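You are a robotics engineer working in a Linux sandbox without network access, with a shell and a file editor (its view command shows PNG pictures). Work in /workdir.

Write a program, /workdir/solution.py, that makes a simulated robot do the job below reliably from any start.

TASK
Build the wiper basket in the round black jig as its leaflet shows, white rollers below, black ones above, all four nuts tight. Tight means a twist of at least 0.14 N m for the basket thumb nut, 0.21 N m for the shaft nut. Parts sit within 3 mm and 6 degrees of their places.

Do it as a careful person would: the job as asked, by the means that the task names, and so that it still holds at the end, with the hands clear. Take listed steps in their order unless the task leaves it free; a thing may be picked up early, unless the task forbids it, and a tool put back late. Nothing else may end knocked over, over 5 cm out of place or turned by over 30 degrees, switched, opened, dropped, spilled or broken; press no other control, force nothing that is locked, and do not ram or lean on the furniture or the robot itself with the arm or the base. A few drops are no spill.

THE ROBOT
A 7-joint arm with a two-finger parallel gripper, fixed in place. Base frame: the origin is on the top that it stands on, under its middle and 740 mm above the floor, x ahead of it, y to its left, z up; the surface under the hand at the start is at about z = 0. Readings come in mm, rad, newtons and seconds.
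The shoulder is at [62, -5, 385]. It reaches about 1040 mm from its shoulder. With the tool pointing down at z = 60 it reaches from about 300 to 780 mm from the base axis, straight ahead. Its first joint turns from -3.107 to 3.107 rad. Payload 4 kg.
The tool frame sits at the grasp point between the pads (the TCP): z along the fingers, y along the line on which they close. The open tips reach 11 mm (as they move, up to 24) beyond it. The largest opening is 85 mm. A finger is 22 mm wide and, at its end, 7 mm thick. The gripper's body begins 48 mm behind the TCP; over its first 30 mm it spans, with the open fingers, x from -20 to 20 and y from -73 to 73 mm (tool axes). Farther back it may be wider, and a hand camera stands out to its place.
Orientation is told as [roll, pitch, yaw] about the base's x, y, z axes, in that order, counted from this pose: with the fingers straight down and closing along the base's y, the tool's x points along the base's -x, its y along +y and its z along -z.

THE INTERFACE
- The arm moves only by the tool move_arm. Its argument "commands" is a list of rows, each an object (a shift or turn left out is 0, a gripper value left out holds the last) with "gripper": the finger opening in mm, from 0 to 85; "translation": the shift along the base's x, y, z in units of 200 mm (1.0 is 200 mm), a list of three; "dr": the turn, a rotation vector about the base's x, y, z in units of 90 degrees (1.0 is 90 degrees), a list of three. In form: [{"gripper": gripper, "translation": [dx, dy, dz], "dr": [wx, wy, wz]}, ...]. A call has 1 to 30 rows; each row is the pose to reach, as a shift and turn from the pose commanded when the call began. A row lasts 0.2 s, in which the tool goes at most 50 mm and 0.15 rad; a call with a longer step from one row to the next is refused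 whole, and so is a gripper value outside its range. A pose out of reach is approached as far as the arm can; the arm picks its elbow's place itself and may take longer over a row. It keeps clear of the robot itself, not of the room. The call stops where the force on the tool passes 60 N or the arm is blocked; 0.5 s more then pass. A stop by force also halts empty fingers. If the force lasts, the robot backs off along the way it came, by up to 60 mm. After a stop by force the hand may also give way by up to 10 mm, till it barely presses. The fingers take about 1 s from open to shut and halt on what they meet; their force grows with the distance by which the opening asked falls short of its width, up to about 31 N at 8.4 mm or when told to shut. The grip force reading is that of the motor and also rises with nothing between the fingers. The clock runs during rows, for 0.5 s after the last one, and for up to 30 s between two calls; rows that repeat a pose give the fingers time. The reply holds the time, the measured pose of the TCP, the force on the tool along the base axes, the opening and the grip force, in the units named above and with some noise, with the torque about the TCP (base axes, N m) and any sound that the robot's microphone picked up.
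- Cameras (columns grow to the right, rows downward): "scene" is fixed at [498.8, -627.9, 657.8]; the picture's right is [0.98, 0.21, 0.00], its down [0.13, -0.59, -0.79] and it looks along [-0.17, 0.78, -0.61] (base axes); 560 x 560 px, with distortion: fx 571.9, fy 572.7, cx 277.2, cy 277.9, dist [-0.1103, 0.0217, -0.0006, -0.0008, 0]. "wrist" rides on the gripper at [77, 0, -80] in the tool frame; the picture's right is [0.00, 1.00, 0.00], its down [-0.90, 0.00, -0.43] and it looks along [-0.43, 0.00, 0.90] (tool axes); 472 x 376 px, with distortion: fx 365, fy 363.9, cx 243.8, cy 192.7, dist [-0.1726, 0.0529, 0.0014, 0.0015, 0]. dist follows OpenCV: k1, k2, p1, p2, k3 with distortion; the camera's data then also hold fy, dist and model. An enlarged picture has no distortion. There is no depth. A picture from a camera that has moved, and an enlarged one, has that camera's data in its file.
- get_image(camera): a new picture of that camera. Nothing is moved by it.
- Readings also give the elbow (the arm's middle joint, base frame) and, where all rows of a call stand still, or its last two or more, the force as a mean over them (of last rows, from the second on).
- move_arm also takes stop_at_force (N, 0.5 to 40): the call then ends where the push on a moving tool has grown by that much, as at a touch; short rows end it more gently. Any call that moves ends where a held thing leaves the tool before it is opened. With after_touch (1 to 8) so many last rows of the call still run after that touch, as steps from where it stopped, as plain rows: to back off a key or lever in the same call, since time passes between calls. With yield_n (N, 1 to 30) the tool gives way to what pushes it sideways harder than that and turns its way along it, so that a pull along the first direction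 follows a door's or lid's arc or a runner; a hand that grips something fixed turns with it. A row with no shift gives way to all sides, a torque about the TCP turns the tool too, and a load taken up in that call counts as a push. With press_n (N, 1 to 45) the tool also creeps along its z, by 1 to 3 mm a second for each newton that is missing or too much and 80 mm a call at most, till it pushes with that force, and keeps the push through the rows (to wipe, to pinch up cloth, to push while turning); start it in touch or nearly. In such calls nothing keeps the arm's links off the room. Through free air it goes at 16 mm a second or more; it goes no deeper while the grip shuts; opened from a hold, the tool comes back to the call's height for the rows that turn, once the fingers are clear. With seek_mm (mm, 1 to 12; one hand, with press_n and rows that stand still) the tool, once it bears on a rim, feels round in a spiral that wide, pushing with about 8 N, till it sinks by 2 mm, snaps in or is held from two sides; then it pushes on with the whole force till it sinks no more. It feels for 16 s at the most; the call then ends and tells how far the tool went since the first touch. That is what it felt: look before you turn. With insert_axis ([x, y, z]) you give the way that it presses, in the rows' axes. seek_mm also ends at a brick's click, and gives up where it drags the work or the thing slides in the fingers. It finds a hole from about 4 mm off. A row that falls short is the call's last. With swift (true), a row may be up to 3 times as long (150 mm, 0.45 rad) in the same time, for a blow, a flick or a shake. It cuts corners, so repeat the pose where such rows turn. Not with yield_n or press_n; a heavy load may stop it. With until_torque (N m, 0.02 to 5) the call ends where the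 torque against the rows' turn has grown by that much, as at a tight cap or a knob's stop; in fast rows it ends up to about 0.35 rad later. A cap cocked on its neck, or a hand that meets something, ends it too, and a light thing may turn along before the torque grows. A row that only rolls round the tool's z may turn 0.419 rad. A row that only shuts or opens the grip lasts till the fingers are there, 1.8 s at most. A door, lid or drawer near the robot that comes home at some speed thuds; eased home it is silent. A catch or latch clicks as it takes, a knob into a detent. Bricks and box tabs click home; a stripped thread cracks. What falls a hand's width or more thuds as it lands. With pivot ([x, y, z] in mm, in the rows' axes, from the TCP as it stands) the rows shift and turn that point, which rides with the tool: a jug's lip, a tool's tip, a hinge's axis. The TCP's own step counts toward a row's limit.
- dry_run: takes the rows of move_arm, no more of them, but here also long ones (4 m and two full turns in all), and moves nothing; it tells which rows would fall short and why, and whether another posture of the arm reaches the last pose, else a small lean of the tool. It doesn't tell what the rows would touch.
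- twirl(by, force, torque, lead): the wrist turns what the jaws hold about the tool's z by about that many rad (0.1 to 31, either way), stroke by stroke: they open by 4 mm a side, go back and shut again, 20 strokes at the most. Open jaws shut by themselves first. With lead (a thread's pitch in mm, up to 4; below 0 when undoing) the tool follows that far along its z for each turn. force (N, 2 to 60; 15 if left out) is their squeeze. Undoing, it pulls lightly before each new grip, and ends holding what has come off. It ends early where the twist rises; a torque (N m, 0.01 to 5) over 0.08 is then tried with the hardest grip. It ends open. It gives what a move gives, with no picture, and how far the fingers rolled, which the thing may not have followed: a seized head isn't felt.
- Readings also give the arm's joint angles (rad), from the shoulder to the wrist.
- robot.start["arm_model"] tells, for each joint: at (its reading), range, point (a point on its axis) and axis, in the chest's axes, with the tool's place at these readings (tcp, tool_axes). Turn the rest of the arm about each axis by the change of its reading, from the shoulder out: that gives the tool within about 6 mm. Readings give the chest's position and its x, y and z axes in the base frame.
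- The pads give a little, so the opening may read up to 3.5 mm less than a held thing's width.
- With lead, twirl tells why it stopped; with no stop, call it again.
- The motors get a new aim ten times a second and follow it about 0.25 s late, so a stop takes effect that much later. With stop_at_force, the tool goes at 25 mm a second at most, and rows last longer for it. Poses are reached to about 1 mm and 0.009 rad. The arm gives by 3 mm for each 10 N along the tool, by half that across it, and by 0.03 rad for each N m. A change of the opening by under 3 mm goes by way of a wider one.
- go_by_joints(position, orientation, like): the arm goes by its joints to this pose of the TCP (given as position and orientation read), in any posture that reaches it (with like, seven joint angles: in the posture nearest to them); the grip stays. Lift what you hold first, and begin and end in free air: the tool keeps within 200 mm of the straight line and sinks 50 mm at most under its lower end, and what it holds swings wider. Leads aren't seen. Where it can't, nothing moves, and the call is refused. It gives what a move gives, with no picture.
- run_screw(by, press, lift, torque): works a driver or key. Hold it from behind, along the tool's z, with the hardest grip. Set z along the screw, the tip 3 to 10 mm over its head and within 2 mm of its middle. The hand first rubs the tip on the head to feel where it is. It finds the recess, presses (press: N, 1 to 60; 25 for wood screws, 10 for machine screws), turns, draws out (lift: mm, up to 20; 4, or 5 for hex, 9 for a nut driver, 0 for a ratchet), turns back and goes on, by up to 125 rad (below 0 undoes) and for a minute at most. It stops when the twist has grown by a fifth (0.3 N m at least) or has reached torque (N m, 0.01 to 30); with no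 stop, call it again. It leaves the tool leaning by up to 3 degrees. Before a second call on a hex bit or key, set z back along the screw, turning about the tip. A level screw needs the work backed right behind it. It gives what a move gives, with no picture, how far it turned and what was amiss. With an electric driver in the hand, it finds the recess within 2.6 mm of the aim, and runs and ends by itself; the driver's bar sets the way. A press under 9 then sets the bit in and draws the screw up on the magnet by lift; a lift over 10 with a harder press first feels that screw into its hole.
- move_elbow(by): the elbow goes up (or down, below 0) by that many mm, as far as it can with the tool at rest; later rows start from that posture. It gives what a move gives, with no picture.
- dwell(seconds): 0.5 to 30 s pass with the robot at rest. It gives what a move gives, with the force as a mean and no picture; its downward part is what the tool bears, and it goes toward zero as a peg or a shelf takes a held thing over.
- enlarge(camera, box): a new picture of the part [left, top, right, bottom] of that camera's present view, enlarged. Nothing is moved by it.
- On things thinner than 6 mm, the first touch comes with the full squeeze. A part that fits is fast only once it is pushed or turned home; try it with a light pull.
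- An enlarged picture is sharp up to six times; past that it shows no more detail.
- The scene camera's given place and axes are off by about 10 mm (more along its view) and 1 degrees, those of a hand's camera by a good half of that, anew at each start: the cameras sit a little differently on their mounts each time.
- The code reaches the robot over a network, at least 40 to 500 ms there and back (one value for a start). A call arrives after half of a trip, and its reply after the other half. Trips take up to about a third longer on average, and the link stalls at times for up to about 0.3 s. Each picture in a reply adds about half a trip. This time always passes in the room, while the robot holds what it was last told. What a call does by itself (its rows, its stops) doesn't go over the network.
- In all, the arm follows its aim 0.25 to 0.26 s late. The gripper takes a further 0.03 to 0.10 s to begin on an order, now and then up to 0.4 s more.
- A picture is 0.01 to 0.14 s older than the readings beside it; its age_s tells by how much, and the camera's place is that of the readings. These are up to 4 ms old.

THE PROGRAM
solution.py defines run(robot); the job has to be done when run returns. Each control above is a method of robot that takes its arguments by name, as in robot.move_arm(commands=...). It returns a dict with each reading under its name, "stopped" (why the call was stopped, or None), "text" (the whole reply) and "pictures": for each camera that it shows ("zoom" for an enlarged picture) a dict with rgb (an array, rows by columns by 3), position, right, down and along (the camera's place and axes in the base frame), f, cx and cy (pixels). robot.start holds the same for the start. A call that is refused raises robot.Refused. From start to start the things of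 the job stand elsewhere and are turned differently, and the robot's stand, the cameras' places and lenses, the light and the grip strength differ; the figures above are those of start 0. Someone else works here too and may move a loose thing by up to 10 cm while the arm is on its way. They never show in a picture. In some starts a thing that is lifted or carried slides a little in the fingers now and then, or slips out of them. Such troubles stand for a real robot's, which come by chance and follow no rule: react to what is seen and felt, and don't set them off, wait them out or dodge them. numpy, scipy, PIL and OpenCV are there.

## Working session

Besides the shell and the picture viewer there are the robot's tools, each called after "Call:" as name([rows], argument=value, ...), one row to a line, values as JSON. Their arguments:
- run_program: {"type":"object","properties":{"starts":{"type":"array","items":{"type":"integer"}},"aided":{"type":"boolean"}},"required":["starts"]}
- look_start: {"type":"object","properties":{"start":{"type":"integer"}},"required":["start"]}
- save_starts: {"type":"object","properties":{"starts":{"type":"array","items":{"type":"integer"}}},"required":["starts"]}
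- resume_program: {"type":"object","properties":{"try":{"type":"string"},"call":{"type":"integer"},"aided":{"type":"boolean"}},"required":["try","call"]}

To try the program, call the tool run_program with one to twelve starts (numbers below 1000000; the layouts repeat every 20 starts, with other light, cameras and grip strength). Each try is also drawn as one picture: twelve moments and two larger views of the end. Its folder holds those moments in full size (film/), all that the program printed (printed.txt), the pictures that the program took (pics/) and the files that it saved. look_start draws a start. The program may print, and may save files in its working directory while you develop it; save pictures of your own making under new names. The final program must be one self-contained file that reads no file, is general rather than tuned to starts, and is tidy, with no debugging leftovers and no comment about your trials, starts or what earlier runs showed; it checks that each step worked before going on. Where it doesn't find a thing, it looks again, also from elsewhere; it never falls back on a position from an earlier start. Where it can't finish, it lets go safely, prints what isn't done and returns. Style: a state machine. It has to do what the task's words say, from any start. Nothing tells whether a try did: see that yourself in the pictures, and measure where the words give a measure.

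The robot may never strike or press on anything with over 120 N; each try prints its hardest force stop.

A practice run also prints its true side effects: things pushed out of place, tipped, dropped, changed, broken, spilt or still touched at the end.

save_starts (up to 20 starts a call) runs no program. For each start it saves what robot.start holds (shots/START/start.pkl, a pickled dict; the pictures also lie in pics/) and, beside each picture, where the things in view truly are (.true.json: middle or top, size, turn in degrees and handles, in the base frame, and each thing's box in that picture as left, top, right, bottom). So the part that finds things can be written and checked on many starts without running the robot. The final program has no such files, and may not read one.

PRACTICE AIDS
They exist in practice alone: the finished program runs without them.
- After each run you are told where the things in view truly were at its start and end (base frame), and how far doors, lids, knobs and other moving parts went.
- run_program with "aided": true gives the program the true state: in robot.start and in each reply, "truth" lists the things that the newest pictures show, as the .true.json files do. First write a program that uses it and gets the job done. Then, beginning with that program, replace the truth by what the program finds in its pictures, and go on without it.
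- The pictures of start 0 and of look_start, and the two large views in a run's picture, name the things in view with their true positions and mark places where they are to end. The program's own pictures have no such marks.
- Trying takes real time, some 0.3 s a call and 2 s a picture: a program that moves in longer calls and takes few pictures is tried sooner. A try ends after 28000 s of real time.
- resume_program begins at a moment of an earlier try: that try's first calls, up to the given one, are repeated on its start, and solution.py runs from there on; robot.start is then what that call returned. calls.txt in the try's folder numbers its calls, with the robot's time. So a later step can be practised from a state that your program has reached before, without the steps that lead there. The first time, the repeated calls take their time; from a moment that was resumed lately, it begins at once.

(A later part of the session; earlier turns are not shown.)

View /workdir/pics/a.png

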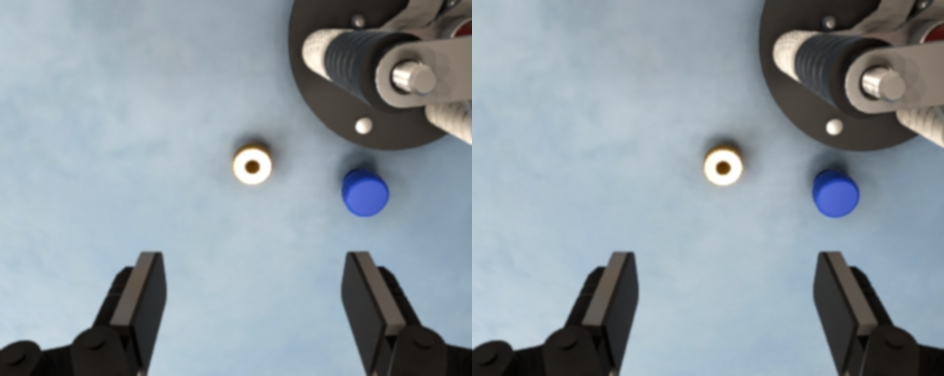

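```bash
cd /workdir && cat build.sh && wc -l src/*.py dev/*.py && cat src/p1_core.py
```

```text
#!/bin/sh
cd /workdir
cat src/p1_core.py > solution.py; printf '\n\n' >> solution.py
cat src/p2_find.py src/p2b_parts.py src/p3_arm.py src/p4_plan.py src/p5_job.py >> solution.py
[ "$1" = diag ] && cat dev/diag.py >> solution.py
python3 -m py_compile solution.py && wc -l solution.py
   536 src/p1_core.py
    87 src/p2_find.py
   177 src/p2b_parts.py
   162 src/p3_arm.py
   150 src/p4_plan.py
   356 src/p5_job.py
    59 dev/base.py
    28 dev/cal1.py
    21 dev/cam.py
    53 dev/diag.py
    66 dev/exp1.py
    73 dev/exp2.py
    27 dev/exp3.py
    44 dev/lib.py
    39 dev/meas.py
    40 dev/meas2.py
     4 dev/show.py
    18 dev/t1.py
     9 dev/t2.py
     3 dev/t3.py
    17 dev/t4.py
    12 dev/t5.py
    32 dev/t6.py
  2013 total
"""Builds the wiper basket in its jig, step by step as the leaflet shows.

Lengths are in mm and angles in rad, in the robot's base frame unless a comment says otherwise.
"""
import heapq
from collections import Counter
from dataclasses import dataclass, field
from enum import Enum, auto
from functools import cache
from itertools import product

import cv2
import numpy as np
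from scipy import ndimage
from scipy.optimize import least_squares
from scipy.spatial.transform import Rotation

UP = np.array([0.0, 0.0, 1.0])
THIRD = 2 * np.pi / 3


# ---------------------------------------------------------------- geometry

def wrap(angle, period=2 * np.pi):
    return (angle + period / 2) % period - period / 2


def heading(angle):
    """Level unit vector(s) that point along the angle."""
    return np.stack([np.cos(angle), np.sin(angle), np.zeros_like(angle)], -1)


def bearing(vector):
    return float(np.arctan2(vector[1], vector[0]))


def turn(rotation_vector):
    return cv2.Rodrigues(np.asarray(rotation_vector, float))[0]


def turn_vector(matrix):
    return Rotation.from_matrix(matrix).as_rotvec()


def at_height(point, z):
    return np.array([point[0], point[1], z], float)


def level_distance(a, b):
    return float(np.hypot(a[0] - b[0], a[1] - b[1]))


@dataclass
class Pose:
    position: np.ndarray
    axes: np.ndarray = field(default_factory=lambda: np.eye(3))

    def __matmul__(self, other):
        return Pose(self.position + self.axes @ other.position, self.axes @ other.axes)

    def inverse(self):
        return Pose(-self.position @ self.axes, self.axes.T)

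    def apply(self, points):
        return np.asarray(points, float) @ self.axes.T + self.position

    def local(self, points):
        return (np.asarray(points, float) - self.position) @ self.axes

    def shifted(self, shift):
        return Pose(self.position + shift, self.axes)

    def raised_to(self, z):
        return Pose(at_height(self.position, z), self.axes)

    def nudged(self, change):
        """Shifted by change[:3] and turned about its own origin by change[3:6]."""
        return Pose(self.position + change[:3], turn(change[3:6]) @ self.axes)

    @property
    def yaw(self):
        return bearing(self.axes[:, 0])

    @property
    def lean(self):
        """Angle of its z axis from straight up."""
        return float(np.arccos(np.clip(self.axes[2, 2], -1, 1)))


def standing(position, yaw=0.0):
    return Pose(np.array(position, float), turn(UP * yaw))


# ---------------------------------------------------------------- the kit

ROD_CIRCLE = 48.0
ARM_HALF_WIDTH = 9.0
PLATE = 5.0
ROD_TOP = 128.0
SHAFT_TOP = 155.0
JIG_TOP = 8.0
JIG_RADIUS = 68.0
RODS = [tuple(ROD_CIRCLE * heading(k * THIRD)[:2]) for k in range(3)]


@dataclass(eq=False)
class Shape:
    """A part in its own frame: the origin is the middle of its foot, z runs up its axis."""
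    name: str
    colour: str
    cylinders: list                              # x, y, bottom, top, radius
    rings: list = field(default_factory=list)    # x, y, z, radius, +1 on a top face or -1 on a bottom face
    grip: tuple = (0, 0)                         # width between the pads, height of the fingertips
    leans: tuple = (0.0,)                        # angles from upright at which it can come to rest
    star: bool = False                           # has the three-armed plate, one arm along x

    @property
    def height(self):
        return max(c[3] for c in self.cylinders)

    @property
    def radius(self):
        return ROD_CIRCLE + ARM_HALF_WIDTH if self.star else max(c[4] for c in self.cylinders)


def tube(name, colour, length, radius, mouth):
    return Shape(name, colour, [(0, 0, 0, length, radius)], [(0, 0, length, mouth, 1), (0, 0, 0, mouth, -1)],
                 grip=(2 * radius, length - 17), leans=(0.0, np.pi / 2))


WHITE_ROLLER = tube("white roller", "white", 50, 12, 5.7)
BLACK_ROLLER = tube("black roller", "black", 50, 12, 5.7)
SPACER = tube("spacer tube", "red", 39, 11, 7.0)
TUBES = (WHITE_ROLLER, BLACK_ROLLER, SPACER)
THUMB_NUT = Shape("thumb nut", "brass", [(0, 0, 5, 15.6, 12), (0, 0, 0, 5, 7.5)],
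                  [(0, 0, 16, 4.4, 1), (0, 0, 0, 4.4, -1)], grip=(24, 4), leans=(0.0, 0.84, np.pi / 2, np.pi))
SHAFT_NUT = Shape("shaft nut", "blue", [(0, 0, 12, 25.3, 14), (0, 0, 0, 12, 10)], [(0, 0, 0, 5.5, -1)],
                  grip=(28, 13), leans=(0.0, 1.25, np.pi / 2, np.pi))
DISH = Shape("spreader dish", "steel", [(0, 0, 2, 12.3, 28.9)],
             [(0, 0, 12.3, 25.8, 1), (0, 0, 14, 10.7, 1), (0, 0, 14, 6.6, 1), (0, 0, 0, 6.6, -1)], grip=(58, 4))
SPIDER = Shape("spider", "steel", [(0, 0, PLATE, 17, 12.3)],
               [(0, 0, 17, 6.7, 1)] + [(x, y, PLATE, 4.7, 1) for x, y in RODS], grip=(24, 6.5), star=True)
CAGE = Shape("rod cage", "steel",
             [(0, 0, PLATE, 56.5, 9), (0, 0, 56.5, 143, 6), (0, 0, 143, SHAFT_TOP - 0.8, 4.8)]
             + [(x, y, PLATE, ROD_TOP - 0.8, 3.9) for x, y in RODS], grip=(12, 116), star=True)
JIG_SCREWS = [tuple(55.2 * heading((k + 0.5) * THIRD)[:2]) for k in range(3)]
JIG_PINS = [tuple(31.9 * heading(k * THIRD + side * 0.442)[:2]) for k in range(3) for side in (-1, 1)]
JIG = Shape("jig", "black", [(0, 0, 0, JIG_TOP, JIG_RADIUS)],
            [(x, y, 9.3, 5.4, 1) for x, y in JIG_SCREWS] + [(x, y, 18, 2.0, 1) for x, y in JIG_PINS])
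KIT = (CAGE, SPIDER, DISH, *TUBES, THUMB_NUT, SHAFT_NUT)


@dataclass(eq=False)
class Thing:
    shape: Shape
    pose: Pose
    score: float = 1.0

    @property
    def middle(self):
        return self.pose.apply(UP * self.shape.height / 2)

    @property
    def surface(self):
        return self.pose.apply(SURFACE[self.shape])

    @property
    def upright(self):
        return self.pose.lean < 0.3


def star_outline():
    """Points round the three-armed plate, and the outward normals there."""
    along = np.arange(18.0, ROD_CIRCLE, 2.5)
    tip = heading(np.linspace(-np.pi / 2, np.pi / 2, 12))
    points = [ROD_CIRCLE * heading(0.0) + ARM_HALF_WIDTH * tip]
    normals = [tip]
    for side in (-1.0, 1.0):
        points.append(along[:, None] * heading(0.0) + [0, side * ARM_HALF_WIDTH, 0])
        normals.append(np.tile([0, side, 0], (len(along), 1)))
    points, normals = np.vstack(points), np.vstack(normals)
    thirds = [turn(UP * k * THIRD).T for k in range(3)]
    return np.vstack([points @ t for t in thirds]), np.vstack([normals @ t for t in thirds])


STAR_POINTS, STAR_NORMALS = star_outline()


def hidden_by(shape, points, eye, swell):
    """Which points the shape, grown by swell, hides from the eye (all in the shape's frame)."""
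    hidden = np.zeros(len(points), bool)
    ray = eye - points
    rise = np.where(np.abs(ray[:, 2]) < 1e-6, 1e-6, ray[:, 2])
    run = np.maximum((ray[:, :2] ** 2).sum(1), 1e-9)
    for x, y, bottom, top, radius in shape.cylinders:
        ends = np.sort([(bottom - swell - points[:, 2]) / rise, (top + swell - points[:, 2]) / rise], axis=0)
        first, last = np.maximum(ends[0], 0), np.minimum(ends[1], 1)
        offset = points[:, :2] - [x, y]
        nearest = np.clip(-(offset * ray[:, :2]).sum(1) / run, first, last)
        gap = np.linalg.norm(offset + nearest[:, None] * ray[:, :2], axis=1)
        hidden |= (first < last) & (gap < radius + swell)
    if shape.star:
        share = (PLATE / 2 - points[:, 2]) / rise
        crossing = points[:, :2] + share[:, None] * ray[:, :2]
        for rod in np.array(RODS):
            nearest = np.clip(crossing @ rod / ROD_CIRCLE ** 2, 0, 1)[:, None] * rod
            hidden |= (share > 0) & (np.linalg.norm(crossing - nearest, axis=1) < ARM_HALF_WIDTH + 2 * swell)
    return hidden


def outline(shape, eye):
    """Points on the shape's edges that the eye sees, and the edges' directions (all in the shape's frame)."""
    points, tangents = [], []

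    def ring(x, y, z, radius, face_seen, wall_seen):
        out = heading(np.linspace(0, 2 * np.pi, int(np.clip(4 * radius, 14, 110)), endpoint=False))
        rim = np.array([x, y, z]) + radius * out
        seen = np.full(len(rim), face_seen) | (wall_seen & (((eye - rim) * out).sum(1) > 0))
        points.append(rim[seen])
        tangents.append(np.cross(UP, out)[seen])

    for x, y, bottom, top, radius in shape.cylinders:
        ring(x, y, top, radius, eye[2] > top, True)
        ring(x, y, bottom, radius, eye[2] < bottom, True)
        distance = level_distance(eye, (x, y))
        if distance > 1.3 * radius:
            heights = np.linspace(bottom + 1, top - 1, int(np.clip((top - bottom) / 2.5, 2, 20)))
            for side in (-1, 1):
                out = heading(bearing(eye - [x, y, 0]) + side * np.arccos(radius / distance))
                points.append(np.array([x, y, 0]) + radius * out + heights[:, None] * UP)
                tangents.append(np.tile(UP, (len(heights), 1)))
    points, tangents = [np.vstack(points)], [np.vstack(tangents)]
    for x, y, z, radius, face in shape.rings:
        ring(x, y, z, radius, face * (eye[2] - z) > 0, False)
    if shape.star:
        points.append(STAR_POINTS + UP * (PLATE if eye[2] > 0 else 0))
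        tangents.append(np.cross(UP, STAR_NORMALS))
    points, tangents = np.vstack(points), np.vstack(tangents)
    seen = ~hidden_by(shape, points, eye, -0.5)
    return points[seen], tangents[seen]


def surface_points(shape, spacing=4.0):
    """Points spread over the shape's outside, in its own frame."""
    points = []
    for x, y, bottom, top, radius in shape.cylinders:
        heights = np.linspace(bottom, top, int((top - bottom) / spacing) + 2)
        circles = [(radius, z) for z in heights]
        circles += [(r, z) for r in np.arange(radius - spacing, 0, -spacing) for z in (bottom, top)]
        for r, z in circles:
            angles = np.linspace(0, 2 * np.pi, int(2 * np.pi * r / spacing) + 4, endpoint=False)
            points.append(np.array([x, y, z]) + r * heading(angles))
    if shape.star:
        points += [STAR_POINTS, STAR_POINTS + UP * PLATE, STAR_POINTS - 6 * STAR_NORMALS + UP * PLATE]
    return np.vstack(points)


SURFACE = {shape: surface_points(shape) for shape in [*KIT, JIG]}


def resting(shape, lean):
    """The shape's pose when it leans toward x and rests on z = 0 with its middle over the origin."""
    axes = turn([0, lean, 0])
    lowest = (SURFACE[shape] @ axes.T)[:, 2].min() if lean else 0.0
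    return Pose(np.array([-np.sin(lean) * shape.height / 2, 0, -lowest]), axes)


@dataclass(eq=False)
class Step:
    """A step of the leaflet; heights count from the cage's foot."""
    shape: Shape
    place: tuple            # x and y in the cage's frame
    seat: float             # where the part's foot belongs
    gates: tuple            # the tops of the pins or rods that it has to slip over
    pitch: float = 0.0      # of a nut's thread
    torque: float = 0.0     # N m that a nut is tightened with


MIDDLE = (0.0, 0.0)
LEAFLET = ([Step(CAGE, MIDDLE, 0, (10,))]
           + [Step(WHITE_ROLLER, rod, 5, (ROD_TOP,)) for rod in RODS]
           + [Step(SPIDER, MIDDLE, 56.5, (SHAFT_TOP, ROD_TOP)), Step(SPACER, MIDDLE, 73.5, (SHAFT_TOP,))]
           + [Step(BLACK_ROLLER, rod, 61.5, (ROD_TOP,)) for rod in RODS]
           + [Step(SPIDER, MIDDLE, 112.5, (SHAFT_TOP, ROD_TOP))]
           + [Step(THUMB_NUT, rod, 117.5, (ROD_TOP,), pitch=1.25, torque=0.2) for rod in RODS]
           + [Step(DISH, MIDDLE, 129.5, (SHAFT_TOP,)),
              Step(SHAFT_NUT, MIDDLE, 143.5, (SHAFT_TOP,), pitch=1.5, torque=0.3)])


# ---------------------------------------------------------------- the hand

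TOOL_DOWN = np.diag([-1.0, 1.0, -1.0])
FULLY_OPEN = 85.0
PALM = 48.0


def finger_reach(opening):
    """How far beyond the TCP the fingertips lie."""
    return 24.0 - 13.0 * (max(opening - 10.0, 0.0) / 75.0) ** 2


def hand_boxes(opening):
    """The hand as boxes (low corner, high corner) in the tool frame; the first four are the fingers."""
    half, tip = opening / 2, finger_reach(opening)
    paired = [((-11, half, tip - 38), (11, half + 7.5, tip)),
              ((-11, half + 5, tip - 48), (11, half + 15, tip - 10)),
              ((-19, half + 3, tip - 62), (19, half + 27, tip - 38)),
              ((-19, 12, -PALM), (19, min(73, half + 42), tip - 56))]
    boxes = []
    for low, high in paired:
        boxes += [(low, high), ((low[0], -high[1], low[2]), (high[0], -low[1], high[2]))]
    boxes += [((-20, -73, -78), (20, 73, -PALM)),
              ((-40, -62, -100), (40, 62, -78)),
              ((-46, -46, -330), (46, 46, -100)),
              ((40, -18, -118), (102, 18, -72)),
              ((-68, -18, -140), (-40, 18, -90)),
              ((40, -48, -185), (88, 48, -135))]
    return np.array(boxes, float)


def box_points(low, high, spacing):
    """A lattice of points that fills the box."""
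    lines = [np.linspace(a, b, int((b - a) / spacing) + 2) for a, b in zip(low, high)]
    return np.stack(np.meshgrid(*lines), -1).reshape(-1, 3)


def hand_points(opening):
    return np.vstack([box_points(low, high, 30) for low, high in hand_boxes(opening)])


def pad_point(opening):
    """The point between the pads, near their tips, at which things are held (tool frame)."""
    return UP * (finger_reach(opening) - 8)


def hand_gaps(tool, opening, points):
    """Distance of each point from the hand, below 0 inside it."""
    local = tool.local(points).astype(np.float32)
    gaps = np.full(len(local), np.inf, np.float32)
    for low, high in hand_boxes(opening).astype(np.float32):
        beyond = np.maximum(low - local, local - high)
        gap = np.linalg.norm(np.maximum(beyond, 0), axis=1) + np.minimum(beyond.max(1), 0)
        gaps = np.minimum(gaps, gap)
    return gaps


# ---------------------------------------------------------------- pictures

def sample(image, pixels):
    """The image at fractional pixel positions."""
    flat = np.asarray(pixels, np.float32).reshape(-1, 2)
    padded = np.resize(flat, (-(-len(flat) // 512), 512, 2))
    values = cv2.remap(image, padded, None, cv2.INTER_LINEAR, borderMode=cv2.BORDER_REPLICATE)
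    return values.reshape(-1, *image.shape[2:])[:len(flat)].reshape(*np.shape(pixels)[:-1], *image.shape[2:])


class View:
    """A picture, the camera that took it, and which of its pixels the fingers leave free."""

    def __init__(self, picture):
        self.image = cv2.GaussianBlur(np.asarray(picture["rgb"], np.float32), (0, 0), 0.7)
        axes = Rotation.from_matrix(np.array([picture["right"], picture["down"], picture["along"]]).T)
        self.camera = Pose(np.array(picture["position"], float), axes.as_matrix())
        self.focal = np.array([picture["f"], picture.get("fy", picture["f"])], float)
        self.centre = np.array([picture["cx"], picture["cy"]], float)
        self.distortion = np.array(picture.get("dist", np.zeros(5)), float)
        self.free = np.zeros(self.image.shape[:2], np.uint8)
        self.free[3:-3, 3:-3] = 1
        self.tool = None
        self.colours = {}

    @property
    def eye(self):
        return self.camera.position

    def project(self, points):
        local = self.camera.local(points)
        flat = local[..., :2] / np.maximum(local[..., 2:], 1.0)
        flat = flat / np.maximum(np.linalg.norm(flat, axis=-1, keepdims=True) / 1.5, 1.0)
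        x, y = flat[..., 0], flat[..., 1]
        k1, k2, p1, p2, k3 = self.distortion
        r2 = x * x + y * y
        gain = 1 + r2 * (k1 + r2 * (k2 + r2 * k3))
        return np.stack([x * gain + 2 * p1 * x * y + p2 * (r2 + 2 * x * x),
                         y * gain + p1 * (r2 + 2 * y * y) + 2 * p2 * x * y], -1) * self.focal + self.centre

    def rectify(self, image, grid, z):
        """The image as it falls on the grid's cells at height z, and which of these cells are in view."""
        to_camera = np.column_stack([self.camera.axes[1] * grid.step, self.camera.axes[0] * grid.step,
                                     self.camera.local(grid.point((0, 0), z))])
        lens = np.array([[self.focal[0], 0, self.centre[0]], [0, self.focal[1], self.centre[1]], [0, 0, 1]])
        maps = cv2.initUndistortRectifyMap(lens, self.distortion, np.linalg.inv(to_camera), np.eye(3),
                                           (grid.count, grid.count), cv2.CV_32FC1)
        return cv2.remap(image, *maps, cv2.INTER_LINEAR), cv2.remap(self.free, *maps, cv2.INTER_NEAREST) > 0

    def sort_colours(self, bench_colour):
        """Sorts the pixels by colour, with the bench's known blue as the measure of the light."""
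        balanced = self.image / bench_colour.astype(np.float32) * np.float32([0.86, 1.0, 1.17])
        red, green, blue = np.moveaxis(np.log(balanced + 0.05), 2, 0)
        blueness, greenness, light = blue - red, green - (red + blue) / 2, balanced.mean(2)
        bench = (blueness > 0.14) & (blueness < 0.62) & (np.abs(greenness) < 0.09)
        lit = light[bench & (light > 0.5)]
        light = light / (np.median(lit) if len(lit) > 5000 else 1.0)
        plain = (np.abs(blueness) < 0.2) & (np.abs(greenness) < 0.12)
        self.colours = {"bench": bench & (light > 0.3),
                        "white": plain & (light > 0.6),
                        "black": (np.abs(blueness) < 0.3) & (np.abs(greenness) < 0.15) & (light < 0.62),
                        "steel": plain & (light > 0.25),
                        "red": (blueness < -0.35) & (greenness < -0.15),
                        "brass": (blueness < -0.3) & (greenness > 0.06),
                        "blue": (blueness > 0.55) & (greenness < -0.08)}

    def scale(self, point):
        """Pixels per mm at the point."""
        return self.focal[0] / max(self.camera.local(point)[2], 20.0)

    def shows(self, pixels):
        height, width = self.free.shape
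        column = np.clip(np.rint(pixels[..., 0]), 0, width - 1).astype(int)
        row = np.clip(np.rint(pixels[..., 1]), 0, height - 1).astype(int)
        return self.free[row, column] > 0

    def paint(self, mask, points, value):
        """Fills the picture of the points' convex hull."""
        cv2.fillConvexPoly(mask, cv2.convexHull(np.rint(self.project(points)).astype(np.int32)), value)

    def mask_hand(self, opening, margin):
        for low, high in hand_boxes(opening)[:8]:
            self.paint(self.free, self.tool.apply(box_points(low - margin, high + margin, 8)), 0)

    def silhouette(self, thing, swell=0.0):
        mask = np.zeros_like(self.free)
        out = heading(np.linspace(0, 2 * np.pi, 20, endpoint=False))
        for x, y, bottom, top, radius in thing.shape.cylinders:
            rims = [np.array([x, y, z]) + (radius + swell) * out for z in (bottom - swell, top + swell)]
            self.paint(mask, thing.pose.apply(np.vstack(rims)), 1)
        if thing.shape.star:
            for rod in RODS:
                rims = [np.array([*end, z]) + (radius + swell) * out
                        for end, radius in ((rod, ARM_HALF_WIDTH), ((0, 0), ARM_HALF_WIDTH + max(0.0, swell)))
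                        for z in (0, PLATE)]
                self.paint(mask, thing.pose.apply(np.vstack(rims)), 1)
        return mask > 0


# ---------------------------------------------------------------- fitting shapes to edges

@dataclass
class Edges:
    """Outline points of a shape and where the picture has an edge across each of them."""
    view: View
    points: np.ndarray      # in the shape's frame
    normals: np.ndarray     # in the picture
    found: np.ndarray       # in the picture
    weight: np.ndarray
    scale: float

    def misses(self, pose):
        """How far each point lies from its edge, in pixels."""
        return ((self.view.project(pose.apply(self.points)) - self.found) * self.normals).sum(1)


def find_edges(view, shape, pose, span, others=()):
    """Looks for edges within span (mm) of the shape's outline; None if too little of it is in view."""
    points, tangents = outline(shape, pose.local(view.eye))
    world = pose.apply(points)
    pixels = view.project(world)
    seen = view.shows(pixels)
    for other in others:
        seen &= ~hidden_by(other.shape, other.pose.local(world), other.pose.local(view.eye), 0.8)
    if seen.sum() < 15:
        return None
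    points, pixels = points[seen], pixels[seen]
    along = view.project(pose.apply(points + 0.2 * tangents[seen])) - pixels
    along /= np.maximum(np.linalg.norm(along, axis=1, keepdims=True), 1e-9)
    normals = along[:, ::-1] * [1, -1]
    scale = view.scale(world[seen].mean(0))
    reach = max(span * scale, 2.0)
    steps = 0.5 * np.arange(-int(2 * reach) - 3, int(2 * reach) + 4)
    line = pixels[:, None] + steps[:, None] * normals[:, None]
    before, here, after = (sample(view.image, line + k * along[:, None]) for k in (-1, 0, 1))
    profile = (before + here + after) / 3
    across = np.linalg.norm(profile[:, 2:] - profile[:, :-2], axis=2)
    lengthwise = np.linalg.norm(after - before, axis=2)[:, 1:-1] / 2
    contrast = (across - lengthwise) / (profile[:, 1:-1].mean(2) + 30)
    left, top, right = across[:, :-2], across[:, 1:-1], across[:, 2:]
    strength = np.where((top >= left) & (top > right), np.maximum(contrast[:, 1:-1], 0), 0)
    best = np.argmax(np.sqrt(strength) * np.exp(-(steps[2:-2] / reach) ** 2), axis=1)
    rows = np.arange(len(points))
    left, top, right, strength = (a[rows, best] for a in (left, top, right, strength))
    offset = steps[2:-2][best] + 0.25 * (right - left) / np.maximum(2 * top - left - right, 1e-6) * (strength > 0)
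    weight = strength ** 2 / (strength ** 2 + 0.035 ** 2)
    return Edges(view, points, normals, pixels + offset[:, None] * normals, weight, scale)


def fit_edges(shape, views, place, spread, spans, others=()):
    """Finds the parameters for which place(parameters, view) lays the shape on the pictures' edges.

    spread tells how far from 0 each parameter is expected to lie. Returns them, and the share of
    the outline that the edges bear out.
    """
    spread = np.asarray(spread, float)
    values = np.zeros(len(spread))
    support = 0.0
    for span in spans:
        found = [find_edges(view, shape, place(values * spread, view), span, others) for view in views]
        found = [edges for edges in found if edges is not None]
        if not found:
            return values * spread, 0.0

        def misses(at):
            return np.concatenate([edges.misses(place(at * spread, edges.view)) for edges in found])

        weight = np.concatenate([edges.weight for edges in found])
        scale = np.concatenate([np.full(len(edges.weight), edges.scale) for edges in found])
        tolerance = np.maximum(0.3 * span * scale, 0.6)
        noise = np.hypot(1.0, 0.5 * scale)
        start, miss = values, misses(values)
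        slopes = np.array([(misses(start + 0.01 * unit) - miss) / 0.01 for unit in np.eye(len(spread))]).T
        for _ in range(6):
            trust = weight / (1 + ((miss + slopes @ (values - start)) / tolerance) ** 2) ** 2 / noise ** 2
            values = np.linalg.solve(slopes.T @ (slopes * trust[:, None]) + np.eye(len(spread)),
                                     slopes.T @ (trust * (slopes @ start - miss)))
        support = float(np.mean(weight * (np.abs(misses(values)) < np.maximum(0.6 * scale, 0.9))))
    return values * spread, support


def fit_pose(shape, pose, views, spread, spans=(2.5, 1.5, 1.0), others=()):
    """Fits a pose; spread holds its three shifts and three turns, 0 for those that stay fixed."""
    spread = np.asarray(spread, float)
    loose = np.eye(6)[spread > 0]
    change, support = fit_edges(shape, views, lambda values, view: pose.nudged(values @ loose),
                                spread[spread > 0], spans, others)
    return Thing(shape, pose.nudged(change @ loose), support)
```

```bash
cd /workdir && cat src/p2_find.py src/p2b_parts.py
```

```text
# ---------------------------------------------------------------- finding things

class Grid:
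    """A level raster: cell [i, j] lies at corner + (i, j) * step."""

    def __init__(self, middle, half_size, step):
        self.step = step
        self.count = 2 * int(half_size / step) + 1
        self.corner = np.asarray(middle[:2], float) - step * (self.count // 2)

    def points(self, z):
        i, j = np.indices((self.count, self.count))
        return np.dstack([self.corner[0] + i * self.step, self.corner[1] + j * self.step, np.full(i.shape, z)])

    def point(self, cell, z=0.0):
        return at_height(self.corner + self.step * np.asarray(cell), z)

    def cells(self, points):
        cells = np.rint((np.asarray(points)[..., :2] - self.corner) / self.step).astype(int)
        cells = np.clip(cells, 0, self.count - 1)
        return cells[..., 0], cells[..., 1]

    def disc_mean(self, values, outer, inner=0.0):
        """The mean of the values over a disc or ring round each cell."""
        reach = int(outer / self.step)
        radius = np.hypot(*np.indices((2 * reach + 1,) * 2) - reach) * self.step
        kernel = ((radius >= inner) & (radius <= outer)).astype(np.float32)
        return cv2.filter2D(values.astype(np.float32), -1, kernel / kernel.sum(), borderType=cv2.BORDER_CONSTANT)


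def blueness(image):
    return np.log((image[..., 2] + 8) / (image[..., 0] + 8))


def spot_jig(view, near, reach):
    """The middle of the dark disc that lies on the blue bench, or None."""
    grid = Grid(near, reach + JIG_RADIUS + 20, 2.0 if reach < 100 else 4.0)
    pixels = view.project(grid.points(JIG_TOP))
    image, seen = sample(view.image, pixels), view.shows(pixels)
    light = image.mean(2)
    bench = seen & (blueness(image) > np.percentile(blueness(image)[seen], 90) - 0.25)
    surround = grid.disc_mean(light * bench, 130) / np.maximum(grid.disc_mean(bench, 130), 1e-3)
    dark = seen & ~bench & (light < 0.7 * surround)
    hidden = 0.5 * ~seen
    score = (grid.disc_mean(dark + hidden, JIG_RADIUS - 2, 40)
             + grid.disc_mean(bench + hidden, JIG_RADIUS + 16, JIG_RADIUS + 2))
    cell = np.unravel_index(np.argmax(score), score.shape)
    return grid.point(cell) if score[cell] > 1.25 else None


def fit_jig(view, middle):
    """The jig's pose in one view; the height is left loose to take up an error of the camera's place."""
    def brightness(pose):
        spots = [(*screw, 9.3) for screw in JIG_SCREWS] + [(*pin, 16) for pin in JIG_PINS]
        return np.log(sample(blurred, view.project(pose.apply(spots))) + 10).sum()

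    blurred = cv2.GaussianBlur(view.image.mean(2), (0, 0), 2 * view.scale(middle))
    rim = Shape("rim", "black", JIG.cylinders)
    middle = fit_pose(rim, standing(middle), [view], (5, 5, 10, 0, 0, 0), (8, 5, 3)).pose.position
    pose = max((standing(middle, yaw) for yaw in np.arange(0, THIRD, 0.02)), key=brightness)
    return fit_pose(JIG, pose, [view], (3, 3, 5, 0, 0, 0.05), (3, 2, 1.2, 1.0))


def calibrate(views, sightings):
    """The camera's true place relative to its given one, and the jig; sightings holds (view, jig as seen)."""
    def mount_of(values):
        return Pose(np.zeros(3)).nudged(values)

    def jig_as_seen(values, view):
        jig = standing(at_height(values[6:8], 0), values[8])
        return view.camera @ (view.camera @ mount_of(values)).inverse() @ jig

    def misses(values):
        apart = [view.camera.local(jig_as_seen(values, view).position) - view.camera.local(seen.pose.position)
                 for view, seen in sightings]
        return np.r_[(np.array(apart) * [3, 3, 0.5]).ravel(), (values - start) / spread]

    spread = np.array([6, 6, 8, 0.01, 0.01, 0.01, 15, 15, 0.02])
    yaw = np.angle(sum(seen.score * np.exp(3j * seen.pose.yaw) for _, seen in sightings)) / 3
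    start = np.r_[np.zeros(6), np.mean([seen.pose.position[:2] for _, seen in sightings], axis=0), yaw]
    rough = least_squares(misses, start, x_scale=spread, loss="soft_l1").x
    change, support = fit_edges(JIG, views, lambda values, view: jig_as_seen(rough + values, view),
                                spread, (3, 2, 1.5, 1.0, 1.0))
    values = rough + change
    return mount_of(values), Thing(JIG, standing(at_height(values[6:8], 0), values[8]), support)


def bench_colour(views, jig):
    """The bench's colour, from round the jig."""
    ring = np.vstack([jig + radius * heading(np.arange(0, 2 * np.pi, 0.1)) for radius in range(90, 200, 20)])
    seen = [sample(view.image, pixels)[view.shows(pixels)] for view in views for pixels in [view.project(ring)]]
    return np.median(np.vstack(seen), axis=0)


class Overlay:
    """Several views laid over each other on a grid; what lies at the chosen height comes into focus."""

    def __init__(self, views, grid):
        self.views, self.grid = views, grid
        self.colour, self.edges = cache(self.colour), cache(self.edges)
        self.near_bench = ndimage.distance_transform_edt(self.colour("bench", 0) < 0.3) * grid.step < JIG_RADIUS

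    def mean(self, measure):
        total, count = 0, 0
        for view in self.views:
            values, seen = measure(view)
            total, count = total + values * seen, count + seen.astype(np.float32)
        return total / np.maximum(count, 1)

    def colour(self, name, z):
        return self.mean(lambda view: view.rectify(view.colours[name].astype(np.uint8), self.grid, z))

    def edges(self, z):
        """Each cell's edge as a complex number: its strength (0 to 1) and twice the angle of its normal."""
        def measure(view):
            image, seen = view.rectify(view.image, self.grid, z)
            dx, dy = (cv2.Sobel(image, -1, *order, scale=1 / 8) for order in ((0, 1), (1, 0)))
            real, imaginary, light = (cv2.transform(layers, np.ones((1, 3)))
                                      for layers in (dx * dx - dy * dy, 2 * dx * dy, image))
            norm = cv2.magnitude(real, imaginary) + (0.02 * light + 1.8) ** 2
            return cv2.merge([real / norm, imaginary / norm]).view(np.complex64)[..., 0], seen

        return self.mean(measure).ravel()

    def likely_poses(self, shape, stance, period, count):
        """The places and turns (up to period) at which the shape's outline from above matches the edges best."""
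        points, tangents = outline(shape, stance.local(UP * 1e4))
        points, tangents = stance.apply(points)[::2], (tangents @ stance.axes.T)[::2]
        level = np.abs(tangents[:, 2]) < 0.8
        points, normals = points[level], np.angle(tangents[level, 1] - 1j * tangents[level, 0])
        heights = 4 * np.rint(points[:, 2] / 4).astype(int)
        reach = np.linalg.norm(points[:, :2], axis=1).max()
        coloured = self.grid.disc_mean(self.colour(shape.colour, np.bincount(heights).argmax()), 0.7 * reach) > 0.25
        border = int(reach / self.grid.step) + 2
        cells = np.argwhere((coloured & self.near_bench)[border:-border, border:-border]) + border
        if not len(cells):
            return []
        flat = cells @ [self.grid.count, 1]
        best, best_yaw = np.zeros(len(cells)), np.zeros(len(cells))
        for yaw in np.arange(0, period, 3.5 / reach) if period else [0.0]:
            offsets = np.rint((points @ turn(UP * yaw).T)[:, :2] / self.grid.step).astype(int) @ [self.grid.count, 1]
            match = sum(self.edges(z).take(flat + offset) * np.complex64(np.exp(-2j * (normal + yaw)))
                        for z, offset, normal in zip(heights, offsets, normals)).real / len(points)
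            best_yaw[match > best] = yaw
            best = np.maximum(best, match)
        poses = []
        while len(poses) < count and best.max() > 0.12:
            k = np.argmax(best)
            poses.append(standing(self.grid.point(cells[k]), best_yaw[k]) @ stance)
            best[np.linalg.norm(cells - cells[k], axis=1) * self.grid.step < 14] = 0
        return poses


def colour_share(views, masks, colour):
    masks = [mask & (view.free > 0) for view, mask in zip(views, masks)]
    matching = sum(view.colours[colour][mask].sum() for view, mask in zip(views, masks))
    return matching / max(sum(mask.sum() for mask in masks), 1)


def examine(shape, pose, views, jig, others=()):
    """Fits a loose part near the pose; its score tells how well edges and colours bear it out."""
    middle = Thing(shape, pose).middle
    views = [view for view in views if view.shows(view.project(middle))]
    views = sorted(views, key=lambda view: np.linalg.norm(view.eye - middle))[:4]
    tilt = 0.04 if shape in TUBES and len(views) > 1 else 0.005
    thing = fit_pose(shape, pose, views, (2, 2, 0.2, tilt, tilt, 0.05), (3, 2, 1.2), others)
    inside = colour_share(views, [view.silhouette(thing, -1.5) for view in views], shape.colour)
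    thing.score *= min(inside / (0.35 if shape.colour == "steel" else 0.6), 1.0)
    if not thing.upright:
        around = [view.silhouette(thing, 8) & ~view.silhouette(thing, 3) & ~view.silhouette(jig) for view in views]
        thing.score *= 0.9 * min(colour_share(views, around, "bench") / 0.5, 1.0)
    return thing


def overlap(one, other):
    """Whether two things claim the same piece of the bench."""
    def discs(thing):
        return [(thing.pose.apply([x, y, z]), radius) for x, y, bottom, top, radius in thing.shape.cylinders
                for z in np.linspace(bottom, top, 5)[1:4]]

    return any(level_distance(a, b) < 0.7 * (r + s) for a, r in discs(one) for b, s in discs(other))


class Bench:
    """What the hand camera has told: the jig, the fitted and the loose parts, and the heights of all else."""
    LEAST_SCORE = 0.4
    LOOSE_HEIGHT = 58.0         # a small part may stand anywhere
    ROBOT_PLATE = ((-105, -150, 100), (105, 205, 100))

    def __init__(self, jig):
        self.jig = jig
        self.grid = Grid(jig.pose.position, 700, 4.0)
        self.clutter = np.zeros((self.grid.count,) * 2)
        self.fitted, self.loose = [], []

    @property
    def cage(self):
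        """The cage's pose, or the one that the jig will give it."""
        return self.fitted[0].pose if self.fitted else self.jig.pose.shifted(UP * JIG_TOP)

    def seat(self, step):
        return self.cage @ standing([*step.place, step.seat])

    def take_stock(self, views):
        """Finds the parts that are not fitted yet, then maps what else stands about."""
        wanted = Counter(step.shape for step in LEAFLET[len(self.fitted):])
        overlay = Overlay(views, Grid(self.jig.pose.position, 560, 1.5))
        candidates = []
        for shape, count in wanted.items():
            for lean, floor in product(shape.leans, (0.0,) if shape is CAGE else (0.0, JIG_TOP)):
                period = THIRD if shape.star else 0 if lean in (0, np.pi) else np.pi if shape in TUBES else 2 * np.pi
                poses = overlay.likely_poses(shape, resting(shape, lean).shifted(UP * floor), period, count + 3)
                candidates += [examine(shape, pose, views, self.jig, self.fitted) for pose in poses]
        self.loose = []
        for thing in sorted(candidates, key=lambda thing: -thing.score):
            if (thing.score > self.LEAST_SCORE and wanted[thing.shape]
                    and not any(overlap(thing, other) for other in self.loose + self.fitted)):
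                wanted[thing.shape] -= 1
                self.loose.append(thing)
        self.map_clutter(views)

    def map_clutter(self, views):
        """Unknown things reach up to where some view shows the bench behind them, or rise as a leaflet does."""
        known = [self.jig] + self.fitted + self.loose
        clear = [(view.colours["bench"] | np.any([view.silhouette(thing, 3) for thing in known], axis=0))
                 .astype(np.uint8) for view in views]

        def empty_at(z):
            return np.any([np.logical_and(*view.rectify(mask, self.grid, z)) for view, mask in zip(views, clear)],
                          axis=0)

        patches, _ = ndimage.label(ndimage.binary_opening(empty_at(0)))
        filled = patches != patches[self.grid.cells(self.jig.pose.position)]
        slope = 80 + 1.4 * self.grid.step * ndimage.distance_transform_edt(filled)
        heights = np.zeros(filled.shape)
        for z in range(10, 280, 10):
            heights[filled] = z
            filled &= ~empty_at(z)
        self.clutter = np.minimum(ndimage.grey_closing(heights, 3), slope)
        plate = box_points(*self.ROBOT_PLATE, 3)
        np.maximum.at(self.clutter, self.grid.cells(plate), plate[:, 2])

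    def heights(self):
        heights = self.clutter.copy()
        for thing in [self.jig] + self.fitted + self.loose:
            np.maximum.at(heights, self.grid.cells(thing.surface), thing.surface[:, 2])
        return heights

    def skyline(self):
        """The heights that have to be cleared on the way, with room to spare."""
        return np.maximum(ndimage.maximum_filter(self.heights(), 11), self.LOOSE_HEIGHT) + 12

    def obstacles(self, near, reach, but=None):
        """Points on all that stands within reach of a place."""
        things = [thing for thing in self.fitted + self.loose if thing is not but]
        tops = self.grid.points(0)[::2, ::2]
        heights = ndimage.maximum_filter(self.clutter, 2)[::2, ::2]
        foot = ndimage.minimum_filter(heights, 3)
        points = [(tops + (heights - drop)[..., None] * UP)[heights - drop > foot - (drop == 0) * (foot > 0)]
                  for drop in range(0, 270, 12)]
        points = np.vstack(points + [thing.surface for thing in things])
        return points[np.linalg.norm((points - near)[:, :2], axis=1) < reach]
```

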